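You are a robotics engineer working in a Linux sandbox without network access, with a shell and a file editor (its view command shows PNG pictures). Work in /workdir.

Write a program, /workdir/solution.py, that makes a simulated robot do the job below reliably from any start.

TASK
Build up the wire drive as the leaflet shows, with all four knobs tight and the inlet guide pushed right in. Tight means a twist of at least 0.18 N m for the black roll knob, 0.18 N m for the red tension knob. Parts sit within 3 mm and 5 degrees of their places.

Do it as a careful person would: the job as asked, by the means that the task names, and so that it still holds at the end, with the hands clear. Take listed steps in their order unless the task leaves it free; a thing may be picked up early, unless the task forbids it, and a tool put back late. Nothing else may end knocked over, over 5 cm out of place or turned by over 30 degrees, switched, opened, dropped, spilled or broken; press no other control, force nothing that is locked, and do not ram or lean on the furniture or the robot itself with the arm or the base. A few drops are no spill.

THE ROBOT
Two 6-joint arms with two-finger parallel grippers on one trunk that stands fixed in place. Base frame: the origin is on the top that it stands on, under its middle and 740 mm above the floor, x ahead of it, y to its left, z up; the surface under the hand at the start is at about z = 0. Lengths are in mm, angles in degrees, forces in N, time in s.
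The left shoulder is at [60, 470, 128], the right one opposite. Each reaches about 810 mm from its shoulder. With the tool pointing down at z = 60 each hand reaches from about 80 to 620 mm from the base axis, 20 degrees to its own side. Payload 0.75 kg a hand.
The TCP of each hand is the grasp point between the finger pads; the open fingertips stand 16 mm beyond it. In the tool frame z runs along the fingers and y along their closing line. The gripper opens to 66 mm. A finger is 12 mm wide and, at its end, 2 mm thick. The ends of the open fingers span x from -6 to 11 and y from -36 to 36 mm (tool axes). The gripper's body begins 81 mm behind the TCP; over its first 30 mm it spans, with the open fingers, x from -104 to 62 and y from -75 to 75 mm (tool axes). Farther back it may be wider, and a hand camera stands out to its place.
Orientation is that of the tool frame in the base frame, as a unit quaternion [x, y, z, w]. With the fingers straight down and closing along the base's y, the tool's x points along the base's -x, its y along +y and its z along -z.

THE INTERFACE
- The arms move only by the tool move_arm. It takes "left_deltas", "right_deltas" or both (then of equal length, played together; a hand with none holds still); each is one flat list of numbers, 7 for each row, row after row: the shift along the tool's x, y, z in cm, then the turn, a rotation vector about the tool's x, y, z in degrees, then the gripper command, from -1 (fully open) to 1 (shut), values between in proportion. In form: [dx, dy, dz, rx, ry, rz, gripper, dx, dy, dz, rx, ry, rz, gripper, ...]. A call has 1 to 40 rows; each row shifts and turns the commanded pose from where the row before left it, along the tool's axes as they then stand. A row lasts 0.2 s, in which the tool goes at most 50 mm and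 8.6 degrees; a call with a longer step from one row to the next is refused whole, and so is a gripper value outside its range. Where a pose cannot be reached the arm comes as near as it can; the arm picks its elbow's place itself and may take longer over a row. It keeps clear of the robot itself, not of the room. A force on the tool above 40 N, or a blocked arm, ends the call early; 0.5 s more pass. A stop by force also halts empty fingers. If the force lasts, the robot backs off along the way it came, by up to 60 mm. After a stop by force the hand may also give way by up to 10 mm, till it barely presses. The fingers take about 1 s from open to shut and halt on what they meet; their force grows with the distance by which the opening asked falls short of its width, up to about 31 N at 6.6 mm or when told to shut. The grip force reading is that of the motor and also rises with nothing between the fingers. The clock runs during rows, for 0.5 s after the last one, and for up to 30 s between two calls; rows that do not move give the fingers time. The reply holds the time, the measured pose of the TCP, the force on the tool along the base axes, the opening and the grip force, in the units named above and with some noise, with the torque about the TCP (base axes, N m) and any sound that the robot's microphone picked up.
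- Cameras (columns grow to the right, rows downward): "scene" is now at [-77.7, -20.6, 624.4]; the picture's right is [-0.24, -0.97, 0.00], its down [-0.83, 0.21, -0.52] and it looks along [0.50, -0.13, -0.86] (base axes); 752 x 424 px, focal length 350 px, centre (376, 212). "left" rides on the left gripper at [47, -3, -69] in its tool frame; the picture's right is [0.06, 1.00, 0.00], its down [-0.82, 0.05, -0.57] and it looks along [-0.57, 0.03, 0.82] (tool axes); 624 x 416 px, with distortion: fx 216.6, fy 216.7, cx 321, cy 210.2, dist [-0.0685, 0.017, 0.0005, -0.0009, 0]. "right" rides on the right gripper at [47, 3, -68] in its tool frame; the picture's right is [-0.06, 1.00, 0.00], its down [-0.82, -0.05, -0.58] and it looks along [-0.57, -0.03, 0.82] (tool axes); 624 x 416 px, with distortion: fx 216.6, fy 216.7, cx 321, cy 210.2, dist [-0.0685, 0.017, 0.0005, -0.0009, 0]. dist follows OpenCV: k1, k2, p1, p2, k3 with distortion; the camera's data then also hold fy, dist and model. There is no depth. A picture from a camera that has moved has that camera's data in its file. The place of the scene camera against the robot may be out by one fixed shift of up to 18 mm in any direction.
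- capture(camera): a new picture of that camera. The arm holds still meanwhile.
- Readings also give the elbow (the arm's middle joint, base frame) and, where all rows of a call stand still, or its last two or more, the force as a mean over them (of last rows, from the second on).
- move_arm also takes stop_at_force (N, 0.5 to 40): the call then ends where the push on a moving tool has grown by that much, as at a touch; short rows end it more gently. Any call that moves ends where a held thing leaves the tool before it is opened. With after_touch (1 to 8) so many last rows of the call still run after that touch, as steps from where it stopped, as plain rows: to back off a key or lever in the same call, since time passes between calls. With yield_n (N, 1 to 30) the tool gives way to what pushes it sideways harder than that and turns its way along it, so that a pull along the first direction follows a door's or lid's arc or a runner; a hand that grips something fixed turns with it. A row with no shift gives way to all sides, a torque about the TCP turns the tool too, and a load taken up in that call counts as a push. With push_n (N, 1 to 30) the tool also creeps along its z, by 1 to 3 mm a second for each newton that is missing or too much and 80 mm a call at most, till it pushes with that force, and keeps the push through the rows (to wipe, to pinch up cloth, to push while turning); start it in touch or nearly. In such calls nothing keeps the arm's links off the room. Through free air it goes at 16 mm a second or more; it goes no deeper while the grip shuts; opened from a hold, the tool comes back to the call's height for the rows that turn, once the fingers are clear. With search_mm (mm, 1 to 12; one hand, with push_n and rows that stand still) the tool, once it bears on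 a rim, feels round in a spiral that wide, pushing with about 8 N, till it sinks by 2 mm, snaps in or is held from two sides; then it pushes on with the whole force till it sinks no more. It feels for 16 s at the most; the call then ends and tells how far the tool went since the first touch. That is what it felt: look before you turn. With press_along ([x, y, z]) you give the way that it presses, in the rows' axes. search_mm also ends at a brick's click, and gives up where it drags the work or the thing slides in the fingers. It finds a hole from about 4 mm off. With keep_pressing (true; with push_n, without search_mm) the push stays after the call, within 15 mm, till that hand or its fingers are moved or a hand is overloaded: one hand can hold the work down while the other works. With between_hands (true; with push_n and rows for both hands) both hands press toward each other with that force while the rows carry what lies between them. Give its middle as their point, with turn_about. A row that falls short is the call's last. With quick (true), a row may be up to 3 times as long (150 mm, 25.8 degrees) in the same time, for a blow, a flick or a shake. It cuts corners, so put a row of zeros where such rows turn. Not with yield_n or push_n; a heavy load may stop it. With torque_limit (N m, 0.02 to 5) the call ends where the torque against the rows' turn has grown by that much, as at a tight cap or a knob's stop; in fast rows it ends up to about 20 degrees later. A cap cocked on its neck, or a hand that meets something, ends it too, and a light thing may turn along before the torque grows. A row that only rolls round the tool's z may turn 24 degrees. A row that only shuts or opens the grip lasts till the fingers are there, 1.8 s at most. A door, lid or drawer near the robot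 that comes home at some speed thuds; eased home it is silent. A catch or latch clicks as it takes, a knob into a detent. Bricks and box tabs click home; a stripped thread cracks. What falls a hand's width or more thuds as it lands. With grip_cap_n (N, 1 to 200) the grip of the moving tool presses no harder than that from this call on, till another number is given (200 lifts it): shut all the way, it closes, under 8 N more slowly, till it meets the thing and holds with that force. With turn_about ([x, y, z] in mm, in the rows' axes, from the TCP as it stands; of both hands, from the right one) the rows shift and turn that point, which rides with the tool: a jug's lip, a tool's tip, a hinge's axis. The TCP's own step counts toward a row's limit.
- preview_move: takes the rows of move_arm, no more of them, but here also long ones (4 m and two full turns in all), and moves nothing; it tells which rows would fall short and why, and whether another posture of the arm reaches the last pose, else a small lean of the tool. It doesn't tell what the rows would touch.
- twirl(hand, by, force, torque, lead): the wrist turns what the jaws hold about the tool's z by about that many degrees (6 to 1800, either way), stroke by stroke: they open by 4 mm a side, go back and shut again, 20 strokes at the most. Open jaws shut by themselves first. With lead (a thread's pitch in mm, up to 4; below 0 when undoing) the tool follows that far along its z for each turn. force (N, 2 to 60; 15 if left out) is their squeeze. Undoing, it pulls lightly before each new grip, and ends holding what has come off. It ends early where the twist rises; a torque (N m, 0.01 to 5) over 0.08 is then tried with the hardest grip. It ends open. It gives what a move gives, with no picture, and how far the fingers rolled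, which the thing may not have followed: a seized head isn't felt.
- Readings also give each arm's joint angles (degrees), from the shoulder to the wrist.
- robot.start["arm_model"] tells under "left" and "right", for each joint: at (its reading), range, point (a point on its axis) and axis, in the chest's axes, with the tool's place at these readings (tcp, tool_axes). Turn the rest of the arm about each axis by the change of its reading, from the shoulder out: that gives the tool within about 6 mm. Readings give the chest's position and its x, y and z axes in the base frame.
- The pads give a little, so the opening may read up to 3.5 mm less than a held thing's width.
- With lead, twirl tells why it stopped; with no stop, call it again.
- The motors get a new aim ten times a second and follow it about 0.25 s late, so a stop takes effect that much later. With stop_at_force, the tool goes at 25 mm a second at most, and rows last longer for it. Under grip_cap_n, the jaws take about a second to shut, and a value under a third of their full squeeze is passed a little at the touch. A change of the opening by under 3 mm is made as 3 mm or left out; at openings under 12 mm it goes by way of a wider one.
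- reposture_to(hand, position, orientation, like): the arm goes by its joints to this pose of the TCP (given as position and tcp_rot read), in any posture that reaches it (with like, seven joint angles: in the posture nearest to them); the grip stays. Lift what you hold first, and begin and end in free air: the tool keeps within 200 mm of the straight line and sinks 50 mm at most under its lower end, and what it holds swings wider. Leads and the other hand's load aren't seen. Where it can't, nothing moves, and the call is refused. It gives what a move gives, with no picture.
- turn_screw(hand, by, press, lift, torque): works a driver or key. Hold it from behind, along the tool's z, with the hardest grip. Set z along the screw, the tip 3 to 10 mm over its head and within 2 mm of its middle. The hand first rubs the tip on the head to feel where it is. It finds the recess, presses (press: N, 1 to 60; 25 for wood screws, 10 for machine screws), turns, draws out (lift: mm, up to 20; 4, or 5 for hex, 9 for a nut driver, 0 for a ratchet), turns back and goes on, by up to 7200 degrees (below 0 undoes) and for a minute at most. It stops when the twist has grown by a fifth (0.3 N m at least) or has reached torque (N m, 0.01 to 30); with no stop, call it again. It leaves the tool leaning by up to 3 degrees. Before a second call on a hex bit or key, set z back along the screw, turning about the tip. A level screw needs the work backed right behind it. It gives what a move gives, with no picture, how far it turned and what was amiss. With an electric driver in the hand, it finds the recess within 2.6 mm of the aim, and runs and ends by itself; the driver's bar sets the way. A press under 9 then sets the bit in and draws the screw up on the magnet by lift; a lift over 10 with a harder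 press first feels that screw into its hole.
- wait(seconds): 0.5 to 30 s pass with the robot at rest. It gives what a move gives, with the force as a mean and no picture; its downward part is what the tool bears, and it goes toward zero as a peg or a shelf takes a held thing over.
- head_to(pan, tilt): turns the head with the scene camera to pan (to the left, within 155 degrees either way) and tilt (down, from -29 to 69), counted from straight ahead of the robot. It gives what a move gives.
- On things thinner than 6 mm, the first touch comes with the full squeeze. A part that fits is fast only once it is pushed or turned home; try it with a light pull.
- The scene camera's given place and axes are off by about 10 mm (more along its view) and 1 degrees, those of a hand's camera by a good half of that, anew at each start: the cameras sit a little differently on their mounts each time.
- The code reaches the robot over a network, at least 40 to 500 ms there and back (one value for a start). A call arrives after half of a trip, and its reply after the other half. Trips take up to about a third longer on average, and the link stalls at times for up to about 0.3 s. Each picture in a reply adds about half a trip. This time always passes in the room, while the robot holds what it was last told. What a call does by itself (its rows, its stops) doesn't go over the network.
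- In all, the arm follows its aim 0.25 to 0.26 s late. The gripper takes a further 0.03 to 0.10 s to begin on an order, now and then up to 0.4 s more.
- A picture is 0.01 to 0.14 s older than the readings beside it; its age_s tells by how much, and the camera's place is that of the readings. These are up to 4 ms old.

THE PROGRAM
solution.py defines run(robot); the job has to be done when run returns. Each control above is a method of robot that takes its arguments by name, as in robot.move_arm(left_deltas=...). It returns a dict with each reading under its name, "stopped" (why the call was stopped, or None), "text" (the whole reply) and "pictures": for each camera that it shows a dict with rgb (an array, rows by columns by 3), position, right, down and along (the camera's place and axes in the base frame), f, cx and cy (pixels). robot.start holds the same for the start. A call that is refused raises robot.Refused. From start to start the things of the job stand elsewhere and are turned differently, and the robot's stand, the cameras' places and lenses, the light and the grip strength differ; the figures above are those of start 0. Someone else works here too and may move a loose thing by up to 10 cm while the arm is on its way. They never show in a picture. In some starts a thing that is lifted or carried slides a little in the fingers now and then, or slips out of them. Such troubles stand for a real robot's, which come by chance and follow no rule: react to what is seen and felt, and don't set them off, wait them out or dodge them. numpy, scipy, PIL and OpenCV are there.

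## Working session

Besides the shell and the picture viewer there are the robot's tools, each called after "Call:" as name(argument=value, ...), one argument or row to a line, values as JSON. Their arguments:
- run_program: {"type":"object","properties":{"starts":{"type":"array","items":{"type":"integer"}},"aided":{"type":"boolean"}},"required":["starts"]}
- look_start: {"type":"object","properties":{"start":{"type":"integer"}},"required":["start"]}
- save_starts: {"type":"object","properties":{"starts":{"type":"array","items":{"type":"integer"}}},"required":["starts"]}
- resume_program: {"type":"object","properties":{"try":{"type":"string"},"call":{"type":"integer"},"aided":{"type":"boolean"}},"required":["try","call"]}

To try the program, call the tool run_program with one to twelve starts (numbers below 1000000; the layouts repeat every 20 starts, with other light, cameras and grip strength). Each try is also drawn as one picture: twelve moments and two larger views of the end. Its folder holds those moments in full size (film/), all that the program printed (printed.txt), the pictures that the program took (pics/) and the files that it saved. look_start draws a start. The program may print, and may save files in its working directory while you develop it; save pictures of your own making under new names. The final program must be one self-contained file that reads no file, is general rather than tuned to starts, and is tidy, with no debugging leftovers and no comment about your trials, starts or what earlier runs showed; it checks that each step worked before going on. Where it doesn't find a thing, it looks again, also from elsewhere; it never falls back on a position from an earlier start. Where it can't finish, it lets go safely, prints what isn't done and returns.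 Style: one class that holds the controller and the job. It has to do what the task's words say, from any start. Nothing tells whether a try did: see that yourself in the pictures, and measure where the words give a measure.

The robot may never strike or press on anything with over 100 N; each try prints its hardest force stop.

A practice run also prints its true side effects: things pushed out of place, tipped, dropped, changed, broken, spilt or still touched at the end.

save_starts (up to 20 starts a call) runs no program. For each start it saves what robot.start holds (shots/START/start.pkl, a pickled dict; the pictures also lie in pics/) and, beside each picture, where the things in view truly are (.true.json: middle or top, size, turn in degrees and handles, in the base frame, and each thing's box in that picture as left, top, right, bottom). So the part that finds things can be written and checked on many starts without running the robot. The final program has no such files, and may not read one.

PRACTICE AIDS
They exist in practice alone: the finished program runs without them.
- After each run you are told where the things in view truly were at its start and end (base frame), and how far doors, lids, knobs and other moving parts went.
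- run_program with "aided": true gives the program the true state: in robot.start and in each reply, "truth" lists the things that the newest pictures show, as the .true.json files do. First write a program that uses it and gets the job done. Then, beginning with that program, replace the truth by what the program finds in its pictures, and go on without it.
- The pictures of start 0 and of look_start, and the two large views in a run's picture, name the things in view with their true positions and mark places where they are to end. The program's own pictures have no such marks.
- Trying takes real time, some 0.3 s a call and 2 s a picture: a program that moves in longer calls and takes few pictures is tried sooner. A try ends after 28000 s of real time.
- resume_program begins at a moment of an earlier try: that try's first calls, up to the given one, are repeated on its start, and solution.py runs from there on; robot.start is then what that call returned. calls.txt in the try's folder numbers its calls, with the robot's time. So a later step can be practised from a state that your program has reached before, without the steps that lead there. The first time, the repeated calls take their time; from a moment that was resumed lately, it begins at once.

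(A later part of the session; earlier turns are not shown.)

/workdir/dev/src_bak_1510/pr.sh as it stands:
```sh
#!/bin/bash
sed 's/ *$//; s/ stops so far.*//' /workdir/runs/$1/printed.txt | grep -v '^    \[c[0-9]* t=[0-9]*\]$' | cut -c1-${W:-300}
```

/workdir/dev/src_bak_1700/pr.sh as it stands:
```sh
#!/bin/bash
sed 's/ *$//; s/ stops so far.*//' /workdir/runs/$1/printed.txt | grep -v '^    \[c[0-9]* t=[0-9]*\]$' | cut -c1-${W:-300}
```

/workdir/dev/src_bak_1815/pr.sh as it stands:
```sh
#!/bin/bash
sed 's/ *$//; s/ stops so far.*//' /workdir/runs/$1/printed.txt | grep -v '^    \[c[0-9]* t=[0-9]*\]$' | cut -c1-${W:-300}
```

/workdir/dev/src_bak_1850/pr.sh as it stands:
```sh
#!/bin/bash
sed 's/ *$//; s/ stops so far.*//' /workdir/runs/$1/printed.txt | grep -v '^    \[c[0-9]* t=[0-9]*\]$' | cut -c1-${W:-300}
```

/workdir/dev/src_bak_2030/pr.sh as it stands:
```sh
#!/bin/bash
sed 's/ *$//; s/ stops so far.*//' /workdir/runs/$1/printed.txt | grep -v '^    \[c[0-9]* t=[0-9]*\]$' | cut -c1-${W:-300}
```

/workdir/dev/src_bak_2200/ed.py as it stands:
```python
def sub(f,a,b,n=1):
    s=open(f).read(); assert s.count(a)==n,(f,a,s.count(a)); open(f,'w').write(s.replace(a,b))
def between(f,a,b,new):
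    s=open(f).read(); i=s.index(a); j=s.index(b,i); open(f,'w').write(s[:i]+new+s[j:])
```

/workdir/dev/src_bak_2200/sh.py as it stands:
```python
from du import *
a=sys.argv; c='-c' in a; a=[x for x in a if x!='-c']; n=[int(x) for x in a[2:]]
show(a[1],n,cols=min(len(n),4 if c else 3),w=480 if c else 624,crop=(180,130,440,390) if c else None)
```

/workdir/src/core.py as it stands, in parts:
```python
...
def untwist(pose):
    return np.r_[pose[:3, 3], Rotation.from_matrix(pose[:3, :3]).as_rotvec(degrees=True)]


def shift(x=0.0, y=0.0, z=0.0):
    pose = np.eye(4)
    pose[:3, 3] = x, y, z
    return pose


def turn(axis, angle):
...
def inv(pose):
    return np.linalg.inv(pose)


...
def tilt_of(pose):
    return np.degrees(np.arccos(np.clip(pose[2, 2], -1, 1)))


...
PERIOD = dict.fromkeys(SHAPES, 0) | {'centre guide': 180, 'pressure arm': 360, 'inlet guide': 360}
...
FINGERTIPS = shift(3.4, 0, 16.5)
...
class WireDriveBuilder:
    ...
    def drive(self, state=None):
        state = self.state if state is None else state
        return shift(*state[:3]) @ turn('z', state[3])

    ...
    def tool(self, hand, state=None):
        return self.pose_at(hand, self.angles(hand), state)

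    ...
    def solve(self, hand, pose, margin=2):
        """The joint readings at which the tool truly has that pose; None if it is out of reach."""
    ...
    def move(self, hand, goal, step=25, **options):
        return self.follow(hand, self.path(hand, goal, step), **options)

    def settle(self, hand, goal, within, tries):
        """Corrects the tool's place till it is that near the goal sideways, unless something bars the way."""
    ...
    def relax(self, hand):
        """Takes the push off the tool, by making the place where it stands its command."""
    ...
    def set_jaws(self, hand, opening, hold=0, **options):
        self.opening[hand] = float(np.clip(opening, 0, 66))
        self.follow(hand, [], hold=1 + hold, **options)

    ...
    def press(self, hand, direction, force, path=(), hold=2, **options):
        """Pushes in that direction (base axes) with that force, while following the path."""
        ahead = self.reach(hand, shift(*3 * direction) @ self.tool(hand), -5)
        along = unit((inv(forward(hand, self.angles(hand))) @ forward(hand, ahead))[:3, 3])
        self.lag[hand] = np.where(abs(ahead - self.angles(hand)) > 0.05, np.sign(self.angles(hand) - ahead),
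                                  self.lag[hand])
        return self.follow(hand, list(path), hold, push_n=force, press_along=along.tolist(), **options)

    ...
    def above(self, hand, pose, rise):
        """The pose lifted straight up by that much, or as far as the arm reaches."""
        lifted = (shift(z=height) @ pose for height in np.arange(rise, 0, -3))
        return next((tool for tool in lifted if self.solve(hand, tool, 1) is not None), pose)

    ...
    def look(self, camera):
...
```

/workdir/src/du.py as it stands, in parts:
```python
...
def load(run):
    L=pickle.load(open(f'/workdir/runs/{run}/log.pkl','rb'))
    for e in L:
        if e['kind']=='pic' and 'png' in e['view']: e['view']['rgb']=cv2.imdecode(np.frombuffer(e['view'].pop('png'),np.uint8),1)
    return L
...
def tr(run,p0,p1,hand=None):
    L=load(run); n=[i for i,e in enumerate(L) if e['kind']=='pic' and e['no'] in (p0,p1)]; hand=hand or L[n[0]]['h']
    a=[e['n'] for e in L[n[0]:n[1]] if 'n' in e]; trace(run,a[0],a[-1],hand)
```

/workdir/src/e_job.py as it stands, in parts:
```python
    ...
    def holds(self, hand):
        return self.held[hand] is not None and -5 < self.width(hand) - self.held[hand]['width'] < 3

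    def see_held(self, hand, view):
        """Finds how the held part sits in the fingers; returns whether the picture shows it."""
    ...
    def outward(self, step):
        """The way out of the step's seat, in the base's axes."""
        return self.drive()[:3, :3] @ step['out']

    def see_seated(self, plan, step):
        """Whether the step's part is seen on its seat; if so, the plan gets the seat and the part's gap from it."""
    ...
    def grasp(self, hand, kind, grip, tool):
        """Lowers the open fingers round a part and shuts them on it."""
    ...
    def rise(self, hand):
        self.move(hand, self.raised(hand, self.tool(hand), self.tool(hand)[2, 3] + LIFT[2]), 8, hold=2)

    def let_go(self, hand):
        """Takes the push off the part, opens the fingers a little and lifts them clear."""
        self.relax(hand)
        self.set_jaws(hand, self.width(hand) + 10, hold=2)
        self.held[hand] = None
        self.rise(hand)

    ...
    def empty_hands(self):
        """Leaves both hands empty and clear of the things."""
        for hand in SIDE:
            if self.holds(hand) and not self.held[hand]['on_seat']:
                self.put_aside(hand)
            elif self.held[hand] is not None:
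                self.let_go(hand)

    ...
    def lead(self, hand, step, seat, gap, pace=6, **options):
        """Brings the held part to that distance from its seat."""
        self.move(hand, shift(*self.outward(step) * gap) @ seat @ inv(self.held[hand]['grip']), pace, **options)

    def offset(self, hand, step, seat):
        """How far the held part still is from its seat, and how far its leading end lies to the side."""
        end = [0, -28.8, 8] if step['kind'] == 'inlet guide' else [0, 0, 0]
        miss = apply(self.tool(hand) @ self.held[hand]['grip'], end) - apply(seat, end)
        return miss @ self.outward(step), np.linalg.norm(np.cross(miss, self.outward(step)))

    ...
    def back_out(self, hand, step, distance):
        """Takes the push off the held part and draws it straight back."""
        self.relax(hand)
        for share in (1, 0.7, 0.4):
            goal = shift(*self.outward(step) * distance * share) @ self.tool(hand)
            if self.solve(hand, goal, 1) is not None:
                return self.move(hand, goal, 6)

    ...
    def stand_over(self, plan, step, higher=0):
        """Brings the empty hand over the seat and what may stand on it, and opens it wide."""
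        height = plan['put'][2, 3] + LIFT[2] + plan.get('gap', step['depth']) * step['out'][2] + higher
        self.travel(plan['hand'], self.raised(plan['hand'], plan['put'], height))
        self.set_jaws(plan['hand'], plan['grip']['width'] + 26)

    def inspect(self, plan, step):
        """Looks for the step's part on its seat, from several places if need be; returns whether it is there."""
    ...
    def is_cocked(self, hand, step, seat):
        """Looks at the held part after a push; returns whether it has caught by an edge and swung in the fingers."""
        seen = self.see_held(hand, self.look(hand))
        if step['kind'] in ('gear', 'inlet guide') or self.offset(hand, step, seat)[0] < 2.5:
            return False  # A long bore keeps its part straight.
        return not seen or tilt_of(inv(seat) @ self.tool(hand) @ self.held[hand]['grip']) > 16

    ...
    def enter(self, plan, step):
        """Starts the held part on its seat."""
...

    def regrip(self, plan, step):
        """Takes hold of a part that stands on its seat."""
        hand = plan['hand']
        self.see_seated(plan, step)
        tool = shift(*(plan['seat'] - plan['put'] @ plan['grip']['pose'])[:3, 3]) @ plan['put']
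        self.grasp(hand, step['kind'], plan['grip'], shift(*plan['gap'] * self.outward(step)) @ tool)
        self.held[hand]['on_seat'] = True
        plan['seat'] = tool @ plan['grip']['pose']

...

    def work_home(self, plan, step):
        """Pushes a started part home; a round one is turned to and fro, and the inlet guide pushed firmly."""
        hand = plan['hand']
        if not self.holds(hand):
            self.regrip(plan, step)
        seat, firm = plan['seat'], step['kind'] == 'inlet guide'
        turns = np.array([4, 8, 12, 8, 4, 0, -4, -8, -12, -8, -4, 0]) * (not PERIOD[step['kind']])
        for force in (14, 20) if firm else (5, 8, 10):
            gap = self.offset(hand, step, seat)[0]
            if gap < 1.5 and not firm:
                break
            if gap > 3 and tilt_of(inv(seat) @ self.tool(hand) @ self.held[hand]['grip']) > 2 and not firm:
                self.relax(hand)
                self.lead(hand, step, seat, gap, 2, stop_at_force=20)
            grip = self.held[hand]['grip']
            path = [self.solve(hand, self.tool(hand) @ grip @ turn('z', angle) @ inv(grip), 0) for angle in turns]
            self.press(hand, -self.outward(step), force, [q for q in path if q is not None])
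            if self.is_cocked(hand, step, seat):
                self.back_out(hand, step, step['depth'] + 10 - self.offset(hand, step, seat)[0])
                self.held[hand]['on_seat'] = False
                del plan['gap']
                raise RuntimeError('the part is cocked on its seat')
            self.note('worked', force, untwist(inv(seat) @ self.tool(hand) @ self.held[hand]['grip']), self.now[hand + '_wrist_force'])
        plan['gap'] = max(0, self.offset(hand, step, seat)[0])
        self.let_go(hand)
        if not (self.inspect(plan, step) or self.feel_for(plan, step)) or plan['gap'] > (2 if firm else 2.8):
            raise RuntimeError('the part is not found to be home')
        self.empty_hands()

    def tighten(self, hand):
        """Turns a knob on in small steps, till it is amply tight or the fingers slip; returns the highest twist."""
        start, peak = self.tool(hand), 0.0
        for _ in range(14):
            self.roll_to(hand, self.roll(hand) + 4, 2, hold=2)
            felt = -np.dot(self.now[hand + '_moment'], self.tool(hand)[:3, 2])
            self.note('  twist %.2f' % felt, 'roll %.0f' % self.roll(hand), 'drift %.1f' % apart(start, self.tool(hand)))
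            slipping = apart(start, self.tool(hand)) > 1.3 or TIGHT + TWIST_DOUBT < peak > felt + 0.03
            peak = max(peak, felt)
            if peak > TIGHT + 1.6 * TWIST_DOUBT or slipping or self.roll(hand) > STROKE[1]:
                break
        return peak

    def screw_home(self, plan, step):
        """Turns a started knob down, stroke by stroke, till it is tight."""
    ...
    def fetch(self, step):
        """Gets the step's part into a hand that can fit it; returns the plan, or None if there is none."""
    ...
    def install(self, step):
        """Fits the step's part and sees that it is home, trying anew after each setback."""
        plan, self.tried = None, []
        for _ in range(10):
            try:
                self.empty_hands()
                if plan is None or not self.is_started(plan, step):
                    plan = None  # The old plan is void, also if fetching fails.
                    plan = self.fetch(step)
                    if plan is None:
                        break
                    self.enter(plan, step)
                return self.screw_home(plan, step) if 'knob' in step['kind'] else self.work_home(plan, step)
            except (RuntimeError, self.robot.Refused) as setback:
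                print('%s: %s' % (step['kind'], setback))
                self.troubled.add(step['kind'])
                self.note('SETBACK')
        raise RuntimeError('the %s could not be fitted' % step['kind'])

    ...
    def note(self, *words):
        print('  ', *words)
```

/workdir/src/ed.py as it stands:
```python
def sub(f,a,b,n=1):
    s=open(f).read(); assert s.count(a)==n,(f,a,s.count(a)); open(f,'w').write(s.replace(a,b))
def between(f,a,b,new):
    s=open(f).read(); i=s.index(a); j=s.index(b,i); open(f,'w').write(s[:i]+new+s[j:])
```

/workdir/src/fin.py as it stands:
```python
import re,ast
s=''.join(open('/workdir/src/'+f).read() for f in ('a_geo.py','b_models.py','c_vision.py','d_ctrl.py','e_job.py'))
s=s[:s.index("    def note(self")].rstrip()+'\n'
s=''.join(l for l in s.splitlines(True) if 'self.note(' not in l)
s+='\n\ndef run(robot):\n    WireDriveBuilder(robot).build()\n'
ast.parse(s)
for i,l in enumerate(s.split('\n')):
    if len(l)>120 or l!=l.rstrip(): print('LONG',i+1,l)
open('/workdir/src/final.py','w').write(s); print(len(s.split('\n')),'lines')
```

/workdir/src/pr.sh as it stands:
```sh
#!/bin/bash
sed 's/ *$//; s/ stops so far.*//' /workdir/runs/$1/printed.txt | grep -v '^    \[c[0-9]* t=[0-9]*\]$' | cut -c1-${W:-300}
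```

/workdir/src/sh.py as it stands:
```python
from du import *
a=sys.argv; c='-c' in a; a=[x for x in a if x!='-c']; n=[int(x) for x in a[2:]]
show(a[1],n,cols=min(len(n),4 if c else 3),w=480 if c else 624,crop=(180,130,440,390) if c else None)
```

```bash
cd /workdir/src; cat rx.py res.py; python - <<'E'
from du import *
tr('038_start203',120,124,'left'); print(); tr('039_start220',118,122,'left'); print(); tr('039_start222',122,130,'left')
E
for r in /workdir/runs/03[789]_*; do sed -n '/STEP inlet/,$p' $r/printed.txt | grep seated | awk '{printf "%s ",$3}'; done
```

```text
import sys,pickle,base64,os
# rx.py RUN LABEL CALL file : experiment body from file, builder state from the snap
run,label,call=sys.argv[1],int(sys.argv[2]),int(sys.argv[3]); body=open(sys.argv[4]).read()
L=pickle.load(open(f'/workdir/runs/{run}/log.pkl','rb'))
e=[e for e in L if e['kind']=='snap' and e['label']==label][-1]
open('/workdir/src/er.py','w').write("def experiment(b):\n    b.restore(%r, %d)\n%s\n"%(base64.b64encode(e['data']).decode(),call,''.join('    '+l+'\n' for l in body.split('\n'))))
os.system('/workdir/src/mk.sh er.py')
import sys,pickle,base64,os
run,label=sys.argv[1],int(sys.argv[2]); body=sys.argv[3] if len(sys.argv)>3 else 'b.carry_on(); b.withdraw()'
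e=[e for e in pickle.load(open(f'/workdir/runs/{run}/log.pkl','rb')) if e['kind']=='snap' and e['label']==label][-1]
open('/workdir/src/er.py','w').write("def experiment(b):\n    b.restore(%r, %d)\n    %s\n"%(base64.b64encode(e['data']).decode(),e['call'],body))
os.system('/workdir/src/mk.sh er.py'); print('resume',run,'call',e['call'])
642 rows 2 sum [-1.95 -3.39  2.1   0.4  -0.21  0.73] {} -> [ -4.   143.95  81.08] tilt 11.6 roll 38 w 16.9 F [0.1, -0.2, 1.8] 
643 rows 2 sum [-4.63  4.31 -2.73 -0.69 -0.   -0.41] {} -> [ -2.85 143.26  78.82] tilt 11.2 roll 37 w 16.9 F [-2.6, 4.0, 0.3] 
644 rows 3 sum [  5.48   0.37 -10.27  -0.43  -1.51   0.16] {} -> [ -1.14 146.33  83.61] tilt 12.1 roll 38 w 16.9 F [4.2, -6.3, -0.9] 
645 rows 2 sum [-1.46 -1.59 10.37  0.6   1.62  0.  ] {} -> [ -3.12 146.4   78.91] tilt 11.1 roll 37 w 16.9 F [-3.5, 5.0, -1.3] 
646 rows 3 sum [-6.2  -0.05 -1.14  0.16 -0.69 -0.21] {} -> [ -2.61 140.21  80.41] tilt 11.6 roll 37 w 16.9 F [-3.4, 5.3, -1.5] 
647 rows 8 sum [-6.93  1.42  0.62 -0.28  0.16  0.09] {'stop_at_force': 15} -> [ -1.93 134.02  81.5 ] tilt 11.6 roll 37 w 16.9 F [-3.6, 5.3, -0.6] 
648 rows 2 sum [0. 0. 0. 0. 0. 0.] {'push_n': 8, 'search_mm': 3} -> [ -0.97 105.41  81.08] tilt 8.4 roll 31 w 16.9 F [-2.9, 14.3, 6.5] 
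   pic 121
650 rows 14 sum [0. 0. 0. 0. 0. 0.] {'push_n': 14} -> [ -0.96 105.43  81.18] tilt 8.4 roll 31 w 16.9 F [-6.8, 18.2, 1.8] 
   pic 122
652 rows 14 sum [0. 0. 0. 0. 0. 0.] {'push_n': 20} -> [ -0.91 105.35  81.35] tilt 7.8 roll 31 w 16.9 F [-7.1, 23.1, 6.5] 
   pic 123
654 rows 1 sum [0 0 0 0 0 0] {'hand': 'left', 'position': [297.72510667703926, 52.374404791045436, 86.80335002840181], 'orientation': [0.7215978100035471, 0.689767276823803, -0.006095183058569875, 0.05899621313815421], 'like': [60.8, 24.1, 0.0, 85.9, -1.1, 64.7, -31.4]} -> [ -1.77 106.09  81.26] tilt 7.6 roll 31 w 16.9 F [-3.2, 3.6, -1.1] 
655 rows 3 sum [0. 0. 0. 0. 0. 0.] {} -> [ -1.38 106.14  81.41] tilt 7.6 roll 31 w 27.0 F [0.3, -1.1, 0.5] 
656 rows 8 sum [ -3.72   5.23 -43.15  -0.85  -0.56  -0.72] {} -> [ -1.13 106.16 115.84] tilt 7.8 roll 31 w 27.0 F [0.3, -0.7, -3.8] 
658 rows 4 sum [ 5.18 -1.6   3.75  0.41 -4.13  0.74] {} -> [ -0.57 108.53 116.61] tilt 12.0 roll 33 w 27.0 F [4.4, -8.0, 0.4] 
659 rows 1 sum [0. 0. 0. 0. 0. 0.] {} -> [ -0.03 108.87 116.91] tilt 12.1 roll 34 w 43.9 F [2.3, -3.2, -1.4] 
   pic 124

650 rows 3 sum [-8.48  3.27 -0.73 -0.88 -0.69 -0.22] {} -> [ -0.87 147.06  81.55] tilt 23.9 roll 43 w 16.9 F [-2.6, 4.5, -0.4] 
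651 rows 3 sum [-2.42 -0.66  1.56  0.52  0.53  0.  ] {} -> [ -0.83 143.    81.47] tilt 23.4 roll 42 w 16.9 F [-2.9, 5.6, -0.4] 
652 rows 8 sum [-7.79  0.37  3.27  0.09 -0.26 -0.07] {'stop_at_force': 15} -> [ -0.39 135.8   82.1 ] tilt 23.4 roll 42 w 16.9 F [-2.2, 6.1, 0.0] 
653 rows 2 sum [0. 0. 0. 0. 0. 0.] {'push_n': 8, 'search_mm': 3} -> [ -0.61 110.4   83.63] tilt 21.2 roll 36 w 16.9 F [-0.8, 15.1, -1.7] 
   pic 119
655 rows 14 sum [0. 0. 0. 0. 0. 0.] {'push_n': 14} -> [ -0.06 108.42  82.89] tilt 21.1 roll 35 w 16.9 F [-4.5, 21.4, -1.4] 
   pic 120
657 rows 14 sum [0. 0. 0. 0. 0. 0.] {'push_n': 20} -> [  0.06 106.84  82.82] tilt 20.6 roll 35 w 16.9 F [-6.2, 27.3, 0.8] 
   pic 121
659 rows 1 sum [0 0 0 0 0 0] {'hand': 'left', 'position': [290.08731451759127, 0.29742491688793393, 94.54876711612548], 'orientation': [0.6886440963787304, 0.698081344695488, -0.1294907332978177, 0.14725452353274154], 'like': [60.3, 23.8, 0.0, 87.7, 12.5, 50.2, -35.3]} -> [ -0.04 107.03  82.92] tilt 20.5 roll 36 w 16.9 F [0.5, -1.6, -0.7] 
660 rows 3 sum [0. 0. 0. 0. 0. 0.] {} -> [  1.05 107.13  83.11] tilt 20.6 roll 36 w 27.0 F [1.7, -2.5, 0.0] 
661 rows 8 sum [-17.26   1.71 -41.18  -0.55  -0.76   0.1 ] {} -> [ -0.04 107.79 117.06] tilt 20.4 roll 34 w 27.0 F [0.9, -0.6, -4.7] 
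663 rows 4 sum [ 7.97 -0.52  1.07  0.07 -3.49  0.97] {} -> [ -0.13 111.96 117.32] tilt 24.1 roll 38 w 27.0 F [3.6, -6.4, -0.3] 
664 rows 1 sum [0. 0. 0. 0. 0. 0.] {} -> [  0.06 112.05 117.91] tilt 24.2 roll 38 w 43.9 F [4.1, -7.3, 0.5] 
   pic 122

701 rows 14 sum [0. 0. 0. 0. 0. 0.] {'push_n': 14} -> [ -0.56 106.37  84.71] tilt 13.6 roll 38 w 15.0 F [0.7, 19.4, -2.7] 
   pic 123
703 rows 14 sum [0. 0. 0. 0. 0. 0.] {'push_n': 20} -> [ -0.29 106.5   84.64] tilt 12.6 roll 38 w 15.0 F [-0.8, 0.4, 0.0] row 10 (left hand): the force on the tool passed its limit 
   pic 124
705 rows 1 sum [0 0 0 0 0 0] {'hand': 'left', 'position': [340.40340790440763, 2.4944470457561465, 98.90560127150587], 'orientation': [0.7042271440251646, 0.6977491245767319, -0.09742524939274652, 0.0878556176423872], 'like': [55.7, 32.9, 0.0, 70.0, 9.9, 66.8, -37.8]} -> [ -0.29 106.61  84.73] tilt 12.6 roll 38 w 15.0 F [-1.9, 3.0, -4.0] 
706 rows 3 sum [0. 0. 0. 0. 0. 0.] {} -> [ -0.   106.49  84.83] tilt 12.8 roll 38 w 25.0 F [1.5, -2.0, -0.1] 
707 rows 8 sum [-11.48  -0.21 -43.67  -0.63  -0.71   0.2 ] {} -> [  0.08 107.45 117.63] tilt 12.4 roll 37 w 25.0 F [-0.1, -0.4, -3.7] 
709 rows 7 sum [  7.58  -0.18   1.67  -1.88 -11.51   2.37] {} -> [  0.52 112.63 119.16] tilt 24.5 roll 47 w 25.0 F [5.6, -8.1, 0.5] 
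710 rows 1 sum [0. 0. 0. 0. 0. 0.] {} -> [ -0.55 113.56 119.27] tilt 24.2 roll 47 w 43.8 F [1.5, -2.8, -1.2] 
   pic 125
713 rows 3 sum [ 3.24  1.21 13.73  0.44  1.18 -0.48] {} -> [  0.72 111.94 115.69] tilt 24.0 roll 47 w 43.8 F [-4.2, 6.1, -0.6] 
714 rows 1 sum [0. 0. 0. 0. 0. 0.] {} -> [  0.82 111.84 115.79] tilt 24.0 roll 47 w 43.8 F [-3.8, 5.9, -1.3] 
   pic 126
717 rows 3 sum [ -0.58  -3.29 -13.27   0.15  -0.68   0.21] {} -> [ -1.52 113.89 117.28] tilt 23.8 roll 47 w 43.8 F [6.0, -8.1, 0.8] 
718 rows 1 sum [0. 0. 0. 0. 0. 0.] {} -> [ -1.61 113.99 117.38] tilt 23.8 roll 47 w 43.8 F [5.8, -7.5, 0.9] 
   pic 127
720 rows 1 sum [0. 0. 0. 0. 0. 0.] {} -> [ -2.34 114.11 117.76] tilt 24.0 roll 47 w 31.0 F [4.5, -6.3, -0.4] 
721 rows 3 sum [10.24  3.16 20.59  0.26  0.95 -0.43] {} -> [  0.84 113.14 110.35] tilt 24.2 roll 48 w 31.0 F [0.4, -0.8, 2.1] 
722 rows 2 sum [ -3.13  -0.95 -14.64  -0.78  -0.51   0.16] {} -> [  0.61 115.76 109.89] tilt 23.7 roll 47 w 31.0 F [5.0, -6.4, -1.1] 
723 rows 5 sum [14.69 -0.88 35.9   0.84  0.5  -0.29] {'stop_at_force': 20} -> [  0.71 115.14  86.01] tilt 24.0 roll 49 w 31.0 F [-0.1, -1.8, 2.0] 
724 rows 2 sum [ 1.63 -0.68  3.6   0.22 -0.   -0.21] {} -> [  0.76 115.43  82.02] tilt 24.0 roll 49 w 31.0 F [0.3, 0.0, 2.8] 
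725 rows 3 sum [0. 0. 0. 0. 0. 0.] {} -> [  0.15 115.75  81.22] tilt 24.0 roll 49 w 15.0 F [-1.6, 2.1, 2.2] 
726 rows 14 sum [0. 0. 0. 0. 0. 0.] {'push_n': 14} -> [  0.95 112.63  80.13] tilt 22.6 roll 48 w 15.0 F [-6.3, 14.7, 12.6] 
   pic 128
728 rows 14 sum [0. 0. 0. 0. 0. 0.] {'push_n': 20} -> [  1.08 107.49  76.92] tilt 22.1 roll 47 w 15.0 F [-15.0, 26.1, 9.4] 
   pic 129
730 rows 1 sum [0 0 0 0 0 0] {'hand': 'left', 'position': [342.96967733815177, 3.5085429102665415, 91.81253794638695], 'orientation': [0.7054763992716424, 0.6761652735746047, -0.14861036810550188, 0.15171859271046978], 'like': [53.5, 28.7, 0.0, 80.8, 18.1, 53.4, -47.4]} -> [  0.99 107.5   77.02] tilt 22.1 roll 48 w 15.0 F [-0.3, -0.8, 4.7] 
731 rows 3 sum [0. 0. 0. 0. 0. 0.] {} -> [ -1.39 107.34  77.23] tilt 21.9 roll 47 w 24.6 F [2.1, -2.2, 0.9] 
732 rows 8 sum [-18.51   0.67 -41.15  -0.57  -0.7    0.34] {} -> [  0.08 108.6  109.7 ] tilt 21.9 roll 46 w 25.0 F [-0.3, -1.0, -3.4] 
734 rows 3 sum [ 4.08 -1.33 -5.52 -0.98 -2.05  0.02] {} -> [  0.82 112.68 118.55] tilt 24.1 roll 47 w 25.0 F [6.2, -7.3, 1.4] 
735 rows 1 sum [0. 0. 0. 0. 0. 0.] {} -> [  1.02 112.88 119.45] tilt 24.2 roll 47 w 44.2 F [6.0, -7.1, -0.9] 
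   pic 130
0.5 0.5 0.7 0.4 0.5 1.2 0.5 0.8 0.5 1.0 1.0 1.2 1.3 0.3 1.1 1.8 1.3 1.0 0.4 1.3 0.3 0.3 0.4 0.6 0.4 1.3 0.5 0.8 0.9 1.1 1.3 0.9 1.8 0.4 2.2 2.2 2.2 1.2 0.4 
```

```bash
cd /workdir/src; python - <<'E'
from ed import *
sub('e_job.py','''    def work_home(self, plan, step):''','''    def nudge(self, plan, step):
        """Pushes the part right in with the side of the shut fingers, which cannot draw it back as they leave."""
        hand, out = plan['hand'], self.outward(step)
        behind = shift(*out * (25 + plan['gap'])) @ plan['seat'] @ inv(plan['put'] @ plan['grip']['pose']) @ plan['put']
        behind[:3, :3] = plan['put'][:3, :3]
        self.move(hand, self.above(hand, behind, 30), 10)
        self.set_jaws(hand, 0)
        if self.move(hand, behind, 6, stop_at_force=15):
            self.settle(hand, behind, 1.5, 2)
            self.note('behind', untwist(inv(self.drive()) @ self.tool(hand) @ FINGERTIPS)[:3])
            self.press(hand, -out, 14, hold=12)
            self.note('nudged', untwist(inv(self.drive()) @ self.tool(hand) @ FINGERTIPS)[:3], self.now[hand + '_wrist_force'])
            self.back_out(hand, step, 8)
        self.rise(hand)

    def work_home(self, plan, step):''')
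E
cat > x1.txt <<'E'
step = b.steps[0]; plan = b.fetch(step); b.enter(plan, step); b.work_home(plan, step)
for i in range(2):
    b.nudge(plan, step); b.inspect(plan, step); b.look('scene')
b.regrip(plan, step); hand = plan['hand']
for f in (2, 4, 6, 9):
    b.press(hand, b.outward(step), f, hold=2); b.see_held(hand, b.look(hand)); print('pull', f, b.offset(hand, step, plan['seat']), b.now[hand + '_wrist_force'])
    if b.offset(hand, step, plan['seat'])[0] > 4: break
b.work_home(plan, step); b.nudge(plan, step); b.inspect(plan, step)
E
python res.py 038_start203 11; python - <<'E'
import pickle,os
e=[e for e in pickle.load(open('/workdir/runs/038_start203/log.pkl','rb')) if e['kind']=='snap' and e['label']==11][-1]
os.system('cd /workdir/src; python rx.py 038_start203 11 %d x1.txt'%e['call']); print(e['call'])
E
```

```text
resume 038_start203 call 621
621
```

Call:
resume_program(
  try="038_start203",
  call=621,
)

```text
start 203: the program ran to its end; ended at 1315 s after 99 calls; force stops 0; side effects: none; picture: runs/040_start203/film.png
truly, at the start (base frame, mm): centre guide middle [184.0, 113.0, 17.0], turned -159.0 degrees; inlet guide middle [103.0, 204.0, 8.0], turned 72.0 degrees; drive gear middle [402.0, 74.0, 12.0], turned -111.0 degrees; blue feed roll middle [146.0, -31.0, 7.0], turned 65.0 degrees; pressure arm middle [407.0, -269.0, 14.0], turned -45.0 degrees; drive gear middle [319.0, 311.0, 12.0], turned 41.0 degrees; blue feed roll middle [261.0, 194.0, 7.0], turned 164.0 degrees; pressure arm middle [429.0, -145.0, 14.0], turned 147.0 degrees; black roll knob middle [318.0, -194.0, 10.0], turned 70.0 degrees; red tension knob middle [199.0, -236.0, 14.0], turned 60.0 degrees; black roll knob middle [279.0, -262.0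, 10.0], turned 41.0 degrees; red tension knob middle [181.0, -297.0, 14.0], turned -66.0 degrees; wire drive leaflet middle [602.0, 2.0, 133.0], turned -89.0 degrees
truly, at the end (base frame, mm): centre guide middle [290.0, -50.0, 67.0], turned -90.0 degrees; inlet guide middle [290.0, 43.0, 69.0], turned -178.0 degrees; drive gear middle [270.0, -90.0, 64.0], turned -88.0 degrees; blue feed roll middle [269.0, -90.0, 69.0], turned -162.0 degrees; pressure arm middle [318.0, -10.0, 64.0], turned -90.0 degrees; drive gear middle [270.0, -10.0, 64.0], turned -41.0 degrees; blue feed roll middle [270.0, -9.0, 69.0], turned 62.0 degrees; pressure arm middle [319.0, -90.0, 64.0], turned -91.0 degrees; black roll knob middle [269.0, -90.0, 85.0], turned 149.0 degrees; red tension knob middle [334.0, -113.0, 86.0], turned -105.0 degrees; black roll knob middle [269.0, -10.0, 85.0], turned -112.0 degrees; red tension knob middle [334.0, 13.0, 86.0], turned 133.0 degrees; wire drive leaflet middle [602.0, 2.0, 133.0], turned -89.0 degrees
```

```bash
cd /workdir/src; W=220 ./pr.sh 040_start203 | grep -v -E 'loose|lined'
```

```text
  #116 plan left inlet guide cost 3.6 fit tilt 12 [125.99 217.47  20.36] [298.74  57.73  80.83]
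  #117 at grasp [ 0.11  0.31 -0.84 -0.   -0.13  0.15]
  #118 held inlet guide share 0.97 [-0.03  0.21 -0.15  0.11  0.03  0.36] w 16.9
  #119 held inlet guide share 0.88 [ 0.07  0.04 -0.22  0.12  0.36 -0.19] w 16.9
  #119 drive left share 0.33 wide 1.00 [-2.16  0.43 -0.06  0.14 -0.06  0.12]
  #120 held inlet guide share 0.94 [ 0.12  0.01 -0.25  0.07 -0.17  0.05] w 16.9
  #120 drive left share 0.35 wide 1.00 [-1.93  0.48  0.2   0.17 -0.09  0.14]
    [c651 t=1219] the left: [-0.2, -2.6, 2.0]
  #121 held inlet guide share 1.00 [ 2.12 -0.02  0.08 -0.08  0.37 -0.02] w 16.9
  #121 pressed [0.49 1.66 1.16 3.46 2.21 0.52] [-3.4, 16.3, -9.6]
  #122 held inlet guide share 1.00 [ 1.14 -0.09 -0.02 -0.14 -1.96  0.36] w 16.9
  #122 worked 14 [0.8  1.11 1.05 2.43 2.55 0.13] [-3.9, 21.1, -6.1]
  #123 held inlet guide share 1.00 [ 2.23 -0.01  0.28 -0.08 -1.13 -0.04] w 16.9
  #123 worked 20 [ 1.18  1.14  1.25  1.9   2.81 -0.25] [-9.1, 28.4, -1.9]
  #124 drive left share 0.54 wide 0.99 [-1.4   0.43 -0.87  0.21 -0.    0.24]
  #124 seated 1.0 share 0.92
  #124 behind [ -1.62 135.81  62.67]
  #124 nudged [ -2.38 124.29  58.8 ] [-10.2, 22.6, 7.5]
  #125 seated 1.0 share 0.79
  #126 behind [ -1.93 135.08  64.84]
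  #126 nudged [ -2.28 123.99  58.95] [-10.3, 21.9, 6.7]
  #127 seated 0.9 share 0.67
  #129 seated 1.0 share 0.59
  #129 at grasp [-0.18 -0.2  -0.32  0.13 -0.05  0.26]
  #130 held inlet guide share 0.98 [ 0.01  0.17 -1.25 -0.03 -0.35 -0.07] w 14.8
pull 2 (1.6092820629207087, 1.1641742025173214) [3.1, -5.2, 7.2]
  #131 held inlet guide share 0.98 [ 0.24  0.05 -0.43  0.03 -0.12 -0.  ] w 14.8
pull 4 (4.577515177797453, 1.555175021138471) [3.9, -8.2, 5.4]
  #132 held inlet guide share 0.83 [ 0.63  0.02  0.46 -0.01 -2.12  0.06] w 14.8
  #132 worked 14 [ 0.35  0.35 -0.66 -0.95  1.06  0.15] [-9.5, 23.4, 10.1]
  #133 held inlet guide share 0.86 [ 1.24 -0.01  0.26  0.05  0.56  0.14] w 14.8
  #133 worked 20 [ 0.04 -0.92 -2.77  0.27  1.55  0.55] [-13.6, 27.1, 10.6]
  #134 seated 1.0 share 0.99
  #134 behind [ -0.4  135.44  65.95]
  #134 nudged [  1.79 123.77  58.82] [-7.7, 19.8, 7.4]
  #135 seated 1.0 share 0.96
END
```

```bash
cd /workdir/src; python - <<'E'
from ed import *
between('e_job.py','    def regrip(self','    def tighten(self','''    def at_seat(self, plan, step, gap):
        """The tool's pose in which the plan's grip has the part that far out of its seat, as it was last seen."""
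        correction = (plan['seat'] - plan['put'] @ plan['grip']['pose'])[:3, 3]
        return shift(*correction + gap * self.outward(step)) @ plan['put']

    def regrip(self, plan, step):
        """Takes hold of a part that stands on its seat."""
        hand = plan['hand']
        self.see_seated(plan, step)
        self.grasp(hand, step['kind'], plan['grip'], self.at_seat(plan, step, plan['gap']))
        self.held[hand]['on_seat'] = True
        plan['seat'] = self.at_seat(plan, step, 0) @ plan['grip']['pose']

    def feel_for(self, plan, step):
        """Shuts the fingers where a part would be that stands on its seat; returns whether they meet it."""
        plan.setdefault('gap', step['depth'] / 2)
        self.stand_over(plan, step)
        try:
            self.regrip(plan, step)
        except RuntimeError:
            self.empty_hands()
        return self.holds(plan['hand'])

    def check_home(self, plan, step, within):
        """Makes sure that the part stands that near its seat after the hand has left it."""
        if not (self.inspect(plan, step) or self.feel_for(plan, step)) or plan['gap'] > within:
            raise RuntimeError('the part is not found to be home')
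        self.empty_hands()

    def work_home(self, plan, step):
        """Pushes a started part down onto its seat; a round one is turned to and fro meanwhile."""
        hand = plan['hand']
        if not self.holds(hand):
            self.regrip(plan, step)
        seat = plan['seat']
        turns = np.array([4, 8, 12, 8, 4, 0, -4, -8, -12, -8, -4, 0]) * (not PERIOD[step['kind']])
        for force in (5, 8, 10):
            gap = self.offset(hand, step, seat)[0]
            if gap < 1.5:
                break
            if gap > 3 and tilt_of(inv(seat) @ self.tool(hand) @ self.held[hand]['grip']) > 2:
                self.relax(hand)
                self.lead(hand, step, seat, gap, 2, stop_at_force=20)
            grip = self.held[hand]['grip']
            path = [self.solve(hand, self.tool(hand) @ grip @ turn('z', angle) @ inv(grip), 0) for angle in turns]
            self.press(hand, -self.outward(step), force, [q for q in path if q is not None])
            if self.is_cocked(hand, step, seat):
                self.back_out(hand, step, step['depth'] + 10 - self.offset(hand, step, seat)[0])
                self.held[hand]['on_seat'] = False
                del plan['gap']
                raise RuntimeError('the part is cocked on its seat')
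            self.note('worked', force, untwist(inv(seat) @ self.tool(hand) @ self.held[hand]['grip']), self.now[hand + '_wrist_force'])
        plan['gap'] = max(0, self.offset(hand, step, seat)[0])
        self.let_go(hand)
        self.check_home(plan, step, 2.8)

    def push_home(self, plan, step):
        """Pushes the started inlet guide in; the last push is with shut fingers, which cannot draw it back."""
        hand, inward = plan['hand'], -self.outward(step)
        if not self.holds(hand):
            self.regrip(plan, step)
        self.press(hand, inward, 14, hold=12)
        self.see_held(hand, self.look(hand))
        self.note('worked', untwist(inv(plan['seat']) @ self.tool(hand) @ self.held[hand]['grip']), self.now[hand + '_wrist_force'])
        plan['gap'] = max(0, self.offset(hand, step, plan['seat'])[0])
        self.let_go(hand)
        behind = self.at_seat(plan, step, plan['gap'] + 25)
        self.move(hand, self.above(hand, behind, 30), 10)
        self.set_jaws(hand, 0)
        if self.move(hand, behind, 6, stop_at_force=15):
            self.settle(hand, behind, 1.5, 2)
            self.note('behind', untwist(inv(self.drive()) @ self.tool(hand) @ FINGERTIPS)[:3])
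            self.press(hand, inward, 14, hold=12)
            self.note('nudged', untwist(inv(self.drive()) @ self.tool(hand) @ FINGERTIPS)[:3], self.now[hand + '_wrist_force'])
            self.back_out(hand, step, 8)
        self.rise(hand)
        self.check_home(plan, step, 2)

''')
sub('e_job.py',"""                return self.screw_home(plan, step) if 'knob' in step['kind'] else self.work_home(plan, step)
""","""                return finish(plan, step)
""")
sub('e_job.py',"""        plan, self.tried = None, []
        for _ in range(10):""","""        plan, self.tried = None, []
        finish = {'black knob': self.screw_home, 'red knob': self.screw_home,
                  'inlet guide': self.push_home}.get(step['kind'], self.work_home)
        for _ in range(10):""")
E
python fin.py; grep -n "inlet" e_job.py; W=200 ./pr.sh 039_start216 | grep -B14 -A30 -m1 SETBACK;  W=170 ./pr.sh 039_start223 | sed -n '/#53 survey/,/STEP/p'
```

```text
1889 lines
100:        shapes = [SHAPES[kind]] + [ROLLED_INLET] * (kind == 'inlet guide')
142:            doubt = spread(0.3, 0.3, 2.3, play, play, 12 if kind == 'inlet guide' else play)
144:                                       spread_at(doubt, inv(LYING)) if kind == 'inlet guide' else doubt,
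445:        end = [0, -28.8, 8] if step['kind'] == 'inlet guide' else [0, 0, 0]
498:        if step['kind'] in ('gear', 'inlet guide') or self.offset(hand, step, seat)[0] < 2.5:
591:        """Pushes the started inlet guide in; the last push is with shut fingers, which cannot draw it back."""
694:                  'inlet guide': self.push_home}.get(step['kind'], self.work_home)
  #49 worked 5 [ 3.64 -3.8  12.19  0.9  -0.45 -0.37] [2.5, -5.2, 5.9]
  #50 held feed roll share 0.79 [-1.57 -0.08 -0.09 -0.36  7.57  0.55] w 38.8
  #50 worked 8 [ 2.77  0.67 11.3   2.23  5.72  0.02] [0.6, 1.7, 10.3]
  #51 held feed roll share 0.72 [-0.85 -0.09 -0.23  0.03  4.72  0.04] w 38.8
  #51 worked 10 [ 4.81 -1.38 12.02  1.05  1.15 -0.36] [0.2, 0.3, 10.4]
  #52 seated 0.2 share 0.21
  #53 seated -0.5 share 0.31
  #54 seated -2.8 share 0.35
  #55 seated -2.8 share 0.32
  #56 seated -2.5 share 0.40
  #57 drive left share 0.78 wide 0.79 [-0.11  0.08  0.07  0.05  0.11 -0.03]
  #57 seated 0.2 share 0.24
  #57 at grasp [ 0.11 -0.05  0.47 -0.14  0.11 -0.01]
feed roll: the part is not found to be home
  #57 SETBACK
  #58 drive left share 0.79 wide 0.79 [-0.02  0.01  0.02  0.    0.01 -0.01]
  #58 seated 6.2 share 0.24
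  #59 drive left share 0.79 wide 0.80 [-0.05  0.06  0.02  0.05  0.05 -0.  ]
  #59 seated -0.7 share 0.24
  #60 seated -3.0 share 0.34
  #61 seated -2.5 share 0.37
  #62 seated 8.8 share 0.27
  #63 drive left share 0.78 wide 0.78 [-0.02  0.03  0.03  0.03  0.04  0.01]
  #63 seated 5.9 share 0.24
  #63 at grasp [-0.02  0.89  0.04 -0.18  0.28 -0.17]
  #64 held feed roll share 0.69 [-7.98 -0.2   6.67 -0.95 27.21  0.77] w 38.8
feed roll: the part is cocked on its seat
  #64 SETBACK
  #65 held feed roll share 0.80 [-0.08  0.08  0.7  -0.08 -0.81 -0.01] w 38.8
  #65 set down [219.4   60.63   8.49  -5.76  25.87  28.84] [0.0, 0.7, 4.2]
  #66 loose [('feed roll', array([221.22,  61.5 ,  -0.9 ]), 29, 0.84)]
  #66 plan left feed roll cost 1.8 fit tilt 12 [221.13  61.45  19.49] [318.22  41.62  81.95]
  #67 loose [('feed roll', array([220.98,  61.36,  -0.95]), 29, 0.86)]
  #67 at grasp [-0.39 -0.21 -0.9   0.03 -0.04  0.15]
  #68 held feed roll share 0.87 [ 0.09  0.03  0.03 -0.15 -0.99  0.07] w 38.8
  #69 held feed roll share 0.88 [ 0.01 -0.07 -0.   -0.15 -0.01  0.06] w 38.8
  #70 held feed roll share 0.93 [ 0.02  0.    0.04 -0.1  -0.12  0.05] w 38.8
  #70 lined [ 0.18 -0.32 13.67 -0.34  0.02  0.13] 0.4
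    [c317 t=528] row 2 (left hand): SANK the left: [0.3, 1.1, -10.0]
  #71 held feed roll share 0.94 [-0.9  -0.03 -0.08 -0.08  4.98  0.03] w 38.8
  #71 pressed [ 0.12  0.24  0.91 -0.83  4.49  0.15] [-4.0, 3.7, -2.2]
  #72 seated -1.1 share 0.96
  #72 == STEP feed roll [-20.5 -40.   63. ] t=535
  #72 plan left feed roll cost 3.0 fit tilt 24 [101.37  19.8   20.83] [318.66 -35.01  82.61]
  #73 loose [('feed roll', array([97.48, 22.54, -0.56]), 0, 0.77)]
  #53 survey right 130 200 set() 11
  #53 plan right gear cost 2.2 fit tilt 12 [440.83  -6.29  30.59] [278.41 -93.18  81.31]
  #54 loose [('gear', array([447.4 , -10.94,   0.66]), 0, 0.76)]
  #54 plan right gear cost 3.1 fit tilt 12 [447.33 -11.01  31.04] [278.41 -93.18  81.31]
  #55 loose [('gear', array([447.2 , -10.9 ,   0.37]), 0, 0.78)]
  #55 at grasp [ 0.4   0.73  1.12 -0.14  0.12  0.18]
  #56 held gear share 0.78 [ 0.11 -0.28 -0.1   0.27  0.26 -0.12] w 21.0
  #57 held gear share 0.76 [-0.   -0.05  0.01 -0.22 -0.32  0.11] w 21.0
  #57 drive right share 0.80 wide 0.80 [-0.05 -0.03  0.07 -0.04  0.07 -0.03]
  #58 held gear share 0.77 [-0.04 -0.01  0.04 -0.    0.34  0.  ] w 21.0
  #58 drive right share 0.77 wide 0.78 [ 0.01 -0.02  0.01 -0.03 -0.   -0.02]
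  #58 lined [ 0.23  0.32 32.51  0.14  0.42 -0.09] 0.4
    [c228 t=479] row 2 (right hand): SANK the right: [-0.2, -0.6, -6.6]
  #59 held gear share 0.66 [-1.26 -0.02  0.23 -0.02  6.16  0.01] w 21.0
  #59 pressed [-0.82  0.02 16.66  0.15  6.    0.11] [-0.2, 0.0, -0.7]
  #60 held gear share 0.66 [-0.02  0.1  -0.27 -0.11  0.98  0.06] w 21.0
  #60 worked 5 [-0.07  0.29  1.22  0.15 -1.13 -0.13] [-1.0, -1.2, 7.2]
  #61 seated 0.4 share 0.57
  #61 == STEP feed roll [-20.5  40.   63. ] t=501
```

```bash
cd /workdir/src; sed -i "s/if step\['kind'\] in ('gear', 'inlet guide') or self.offset/if step['kind'] in ('gear', 'inlet guide') or self.offset/" e_job.py; W=200 ./pr.sh 039_start216 | grep -B14 -m1 '#49 worked'; python sh.py 039_start216 -c 47 48 49 50 51 52 58 64
```

```text
  #43 == STEP feed roll [-20.5  40.   63. ] t=301
  #43 plan left feed roll cost 1.8 fit tilt 12 [226.53  40.42  20.19] [318.22  41.67  81.75]
  #44 loose [('feed roll', array([227.08,  43.1 ,  -0.96]), 0, 0.83)]
  #44 at grasp [ 0.33 -0.37  0.79 -0.39  0.04 -0.1 ]
  #45 held feed roll share 0.87 [ 0.16  0.1   0.08 -0.06 -0.94  0.03] w 39.0
  #46 held feed roll share 0.92 [ 0.   -0.01  0.05  0.03  0.21 -0.02] w 39.0
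  #47 held feed roll share 0.94 [-0.03  0.01  0.12 -0.06 -0.2   0.03] w 39.0
  #47 drive left share 0.79 wide 0.78 [-0.04 -0.01  0.02  0.01  0.01 -0.02]
  #47 lined [-0.4  -1.47 12.35 -0.27  0.16  0.02] 1.5
  #47 lined [ 0.16  0.61 14.59  0.11 -0.14 -0.  ] 0.6
    [c205 t=346] row 2 (left hand): SANK the left: [-2.0, 2.7, -6.3]
  #48 held feed roll share 0.84 [-3.22  0.3   0.41  1.14 15.13 -0.61] w 38.8
  #48 pressed [-0.18  0.15  6.08 -0.64 13.77 -1.2 ] [-2.0, 3.7, -2.0]
  #49 held feed roll share 0.83 [-0.59  0.03 -0.05  0.    2.98 -0.  ] w 38.8
  #49 worked 5 [ 3.64 -3.8  12.19  0.9  -0.45 -0.37] [2.5, -5.2, 5.9]
```

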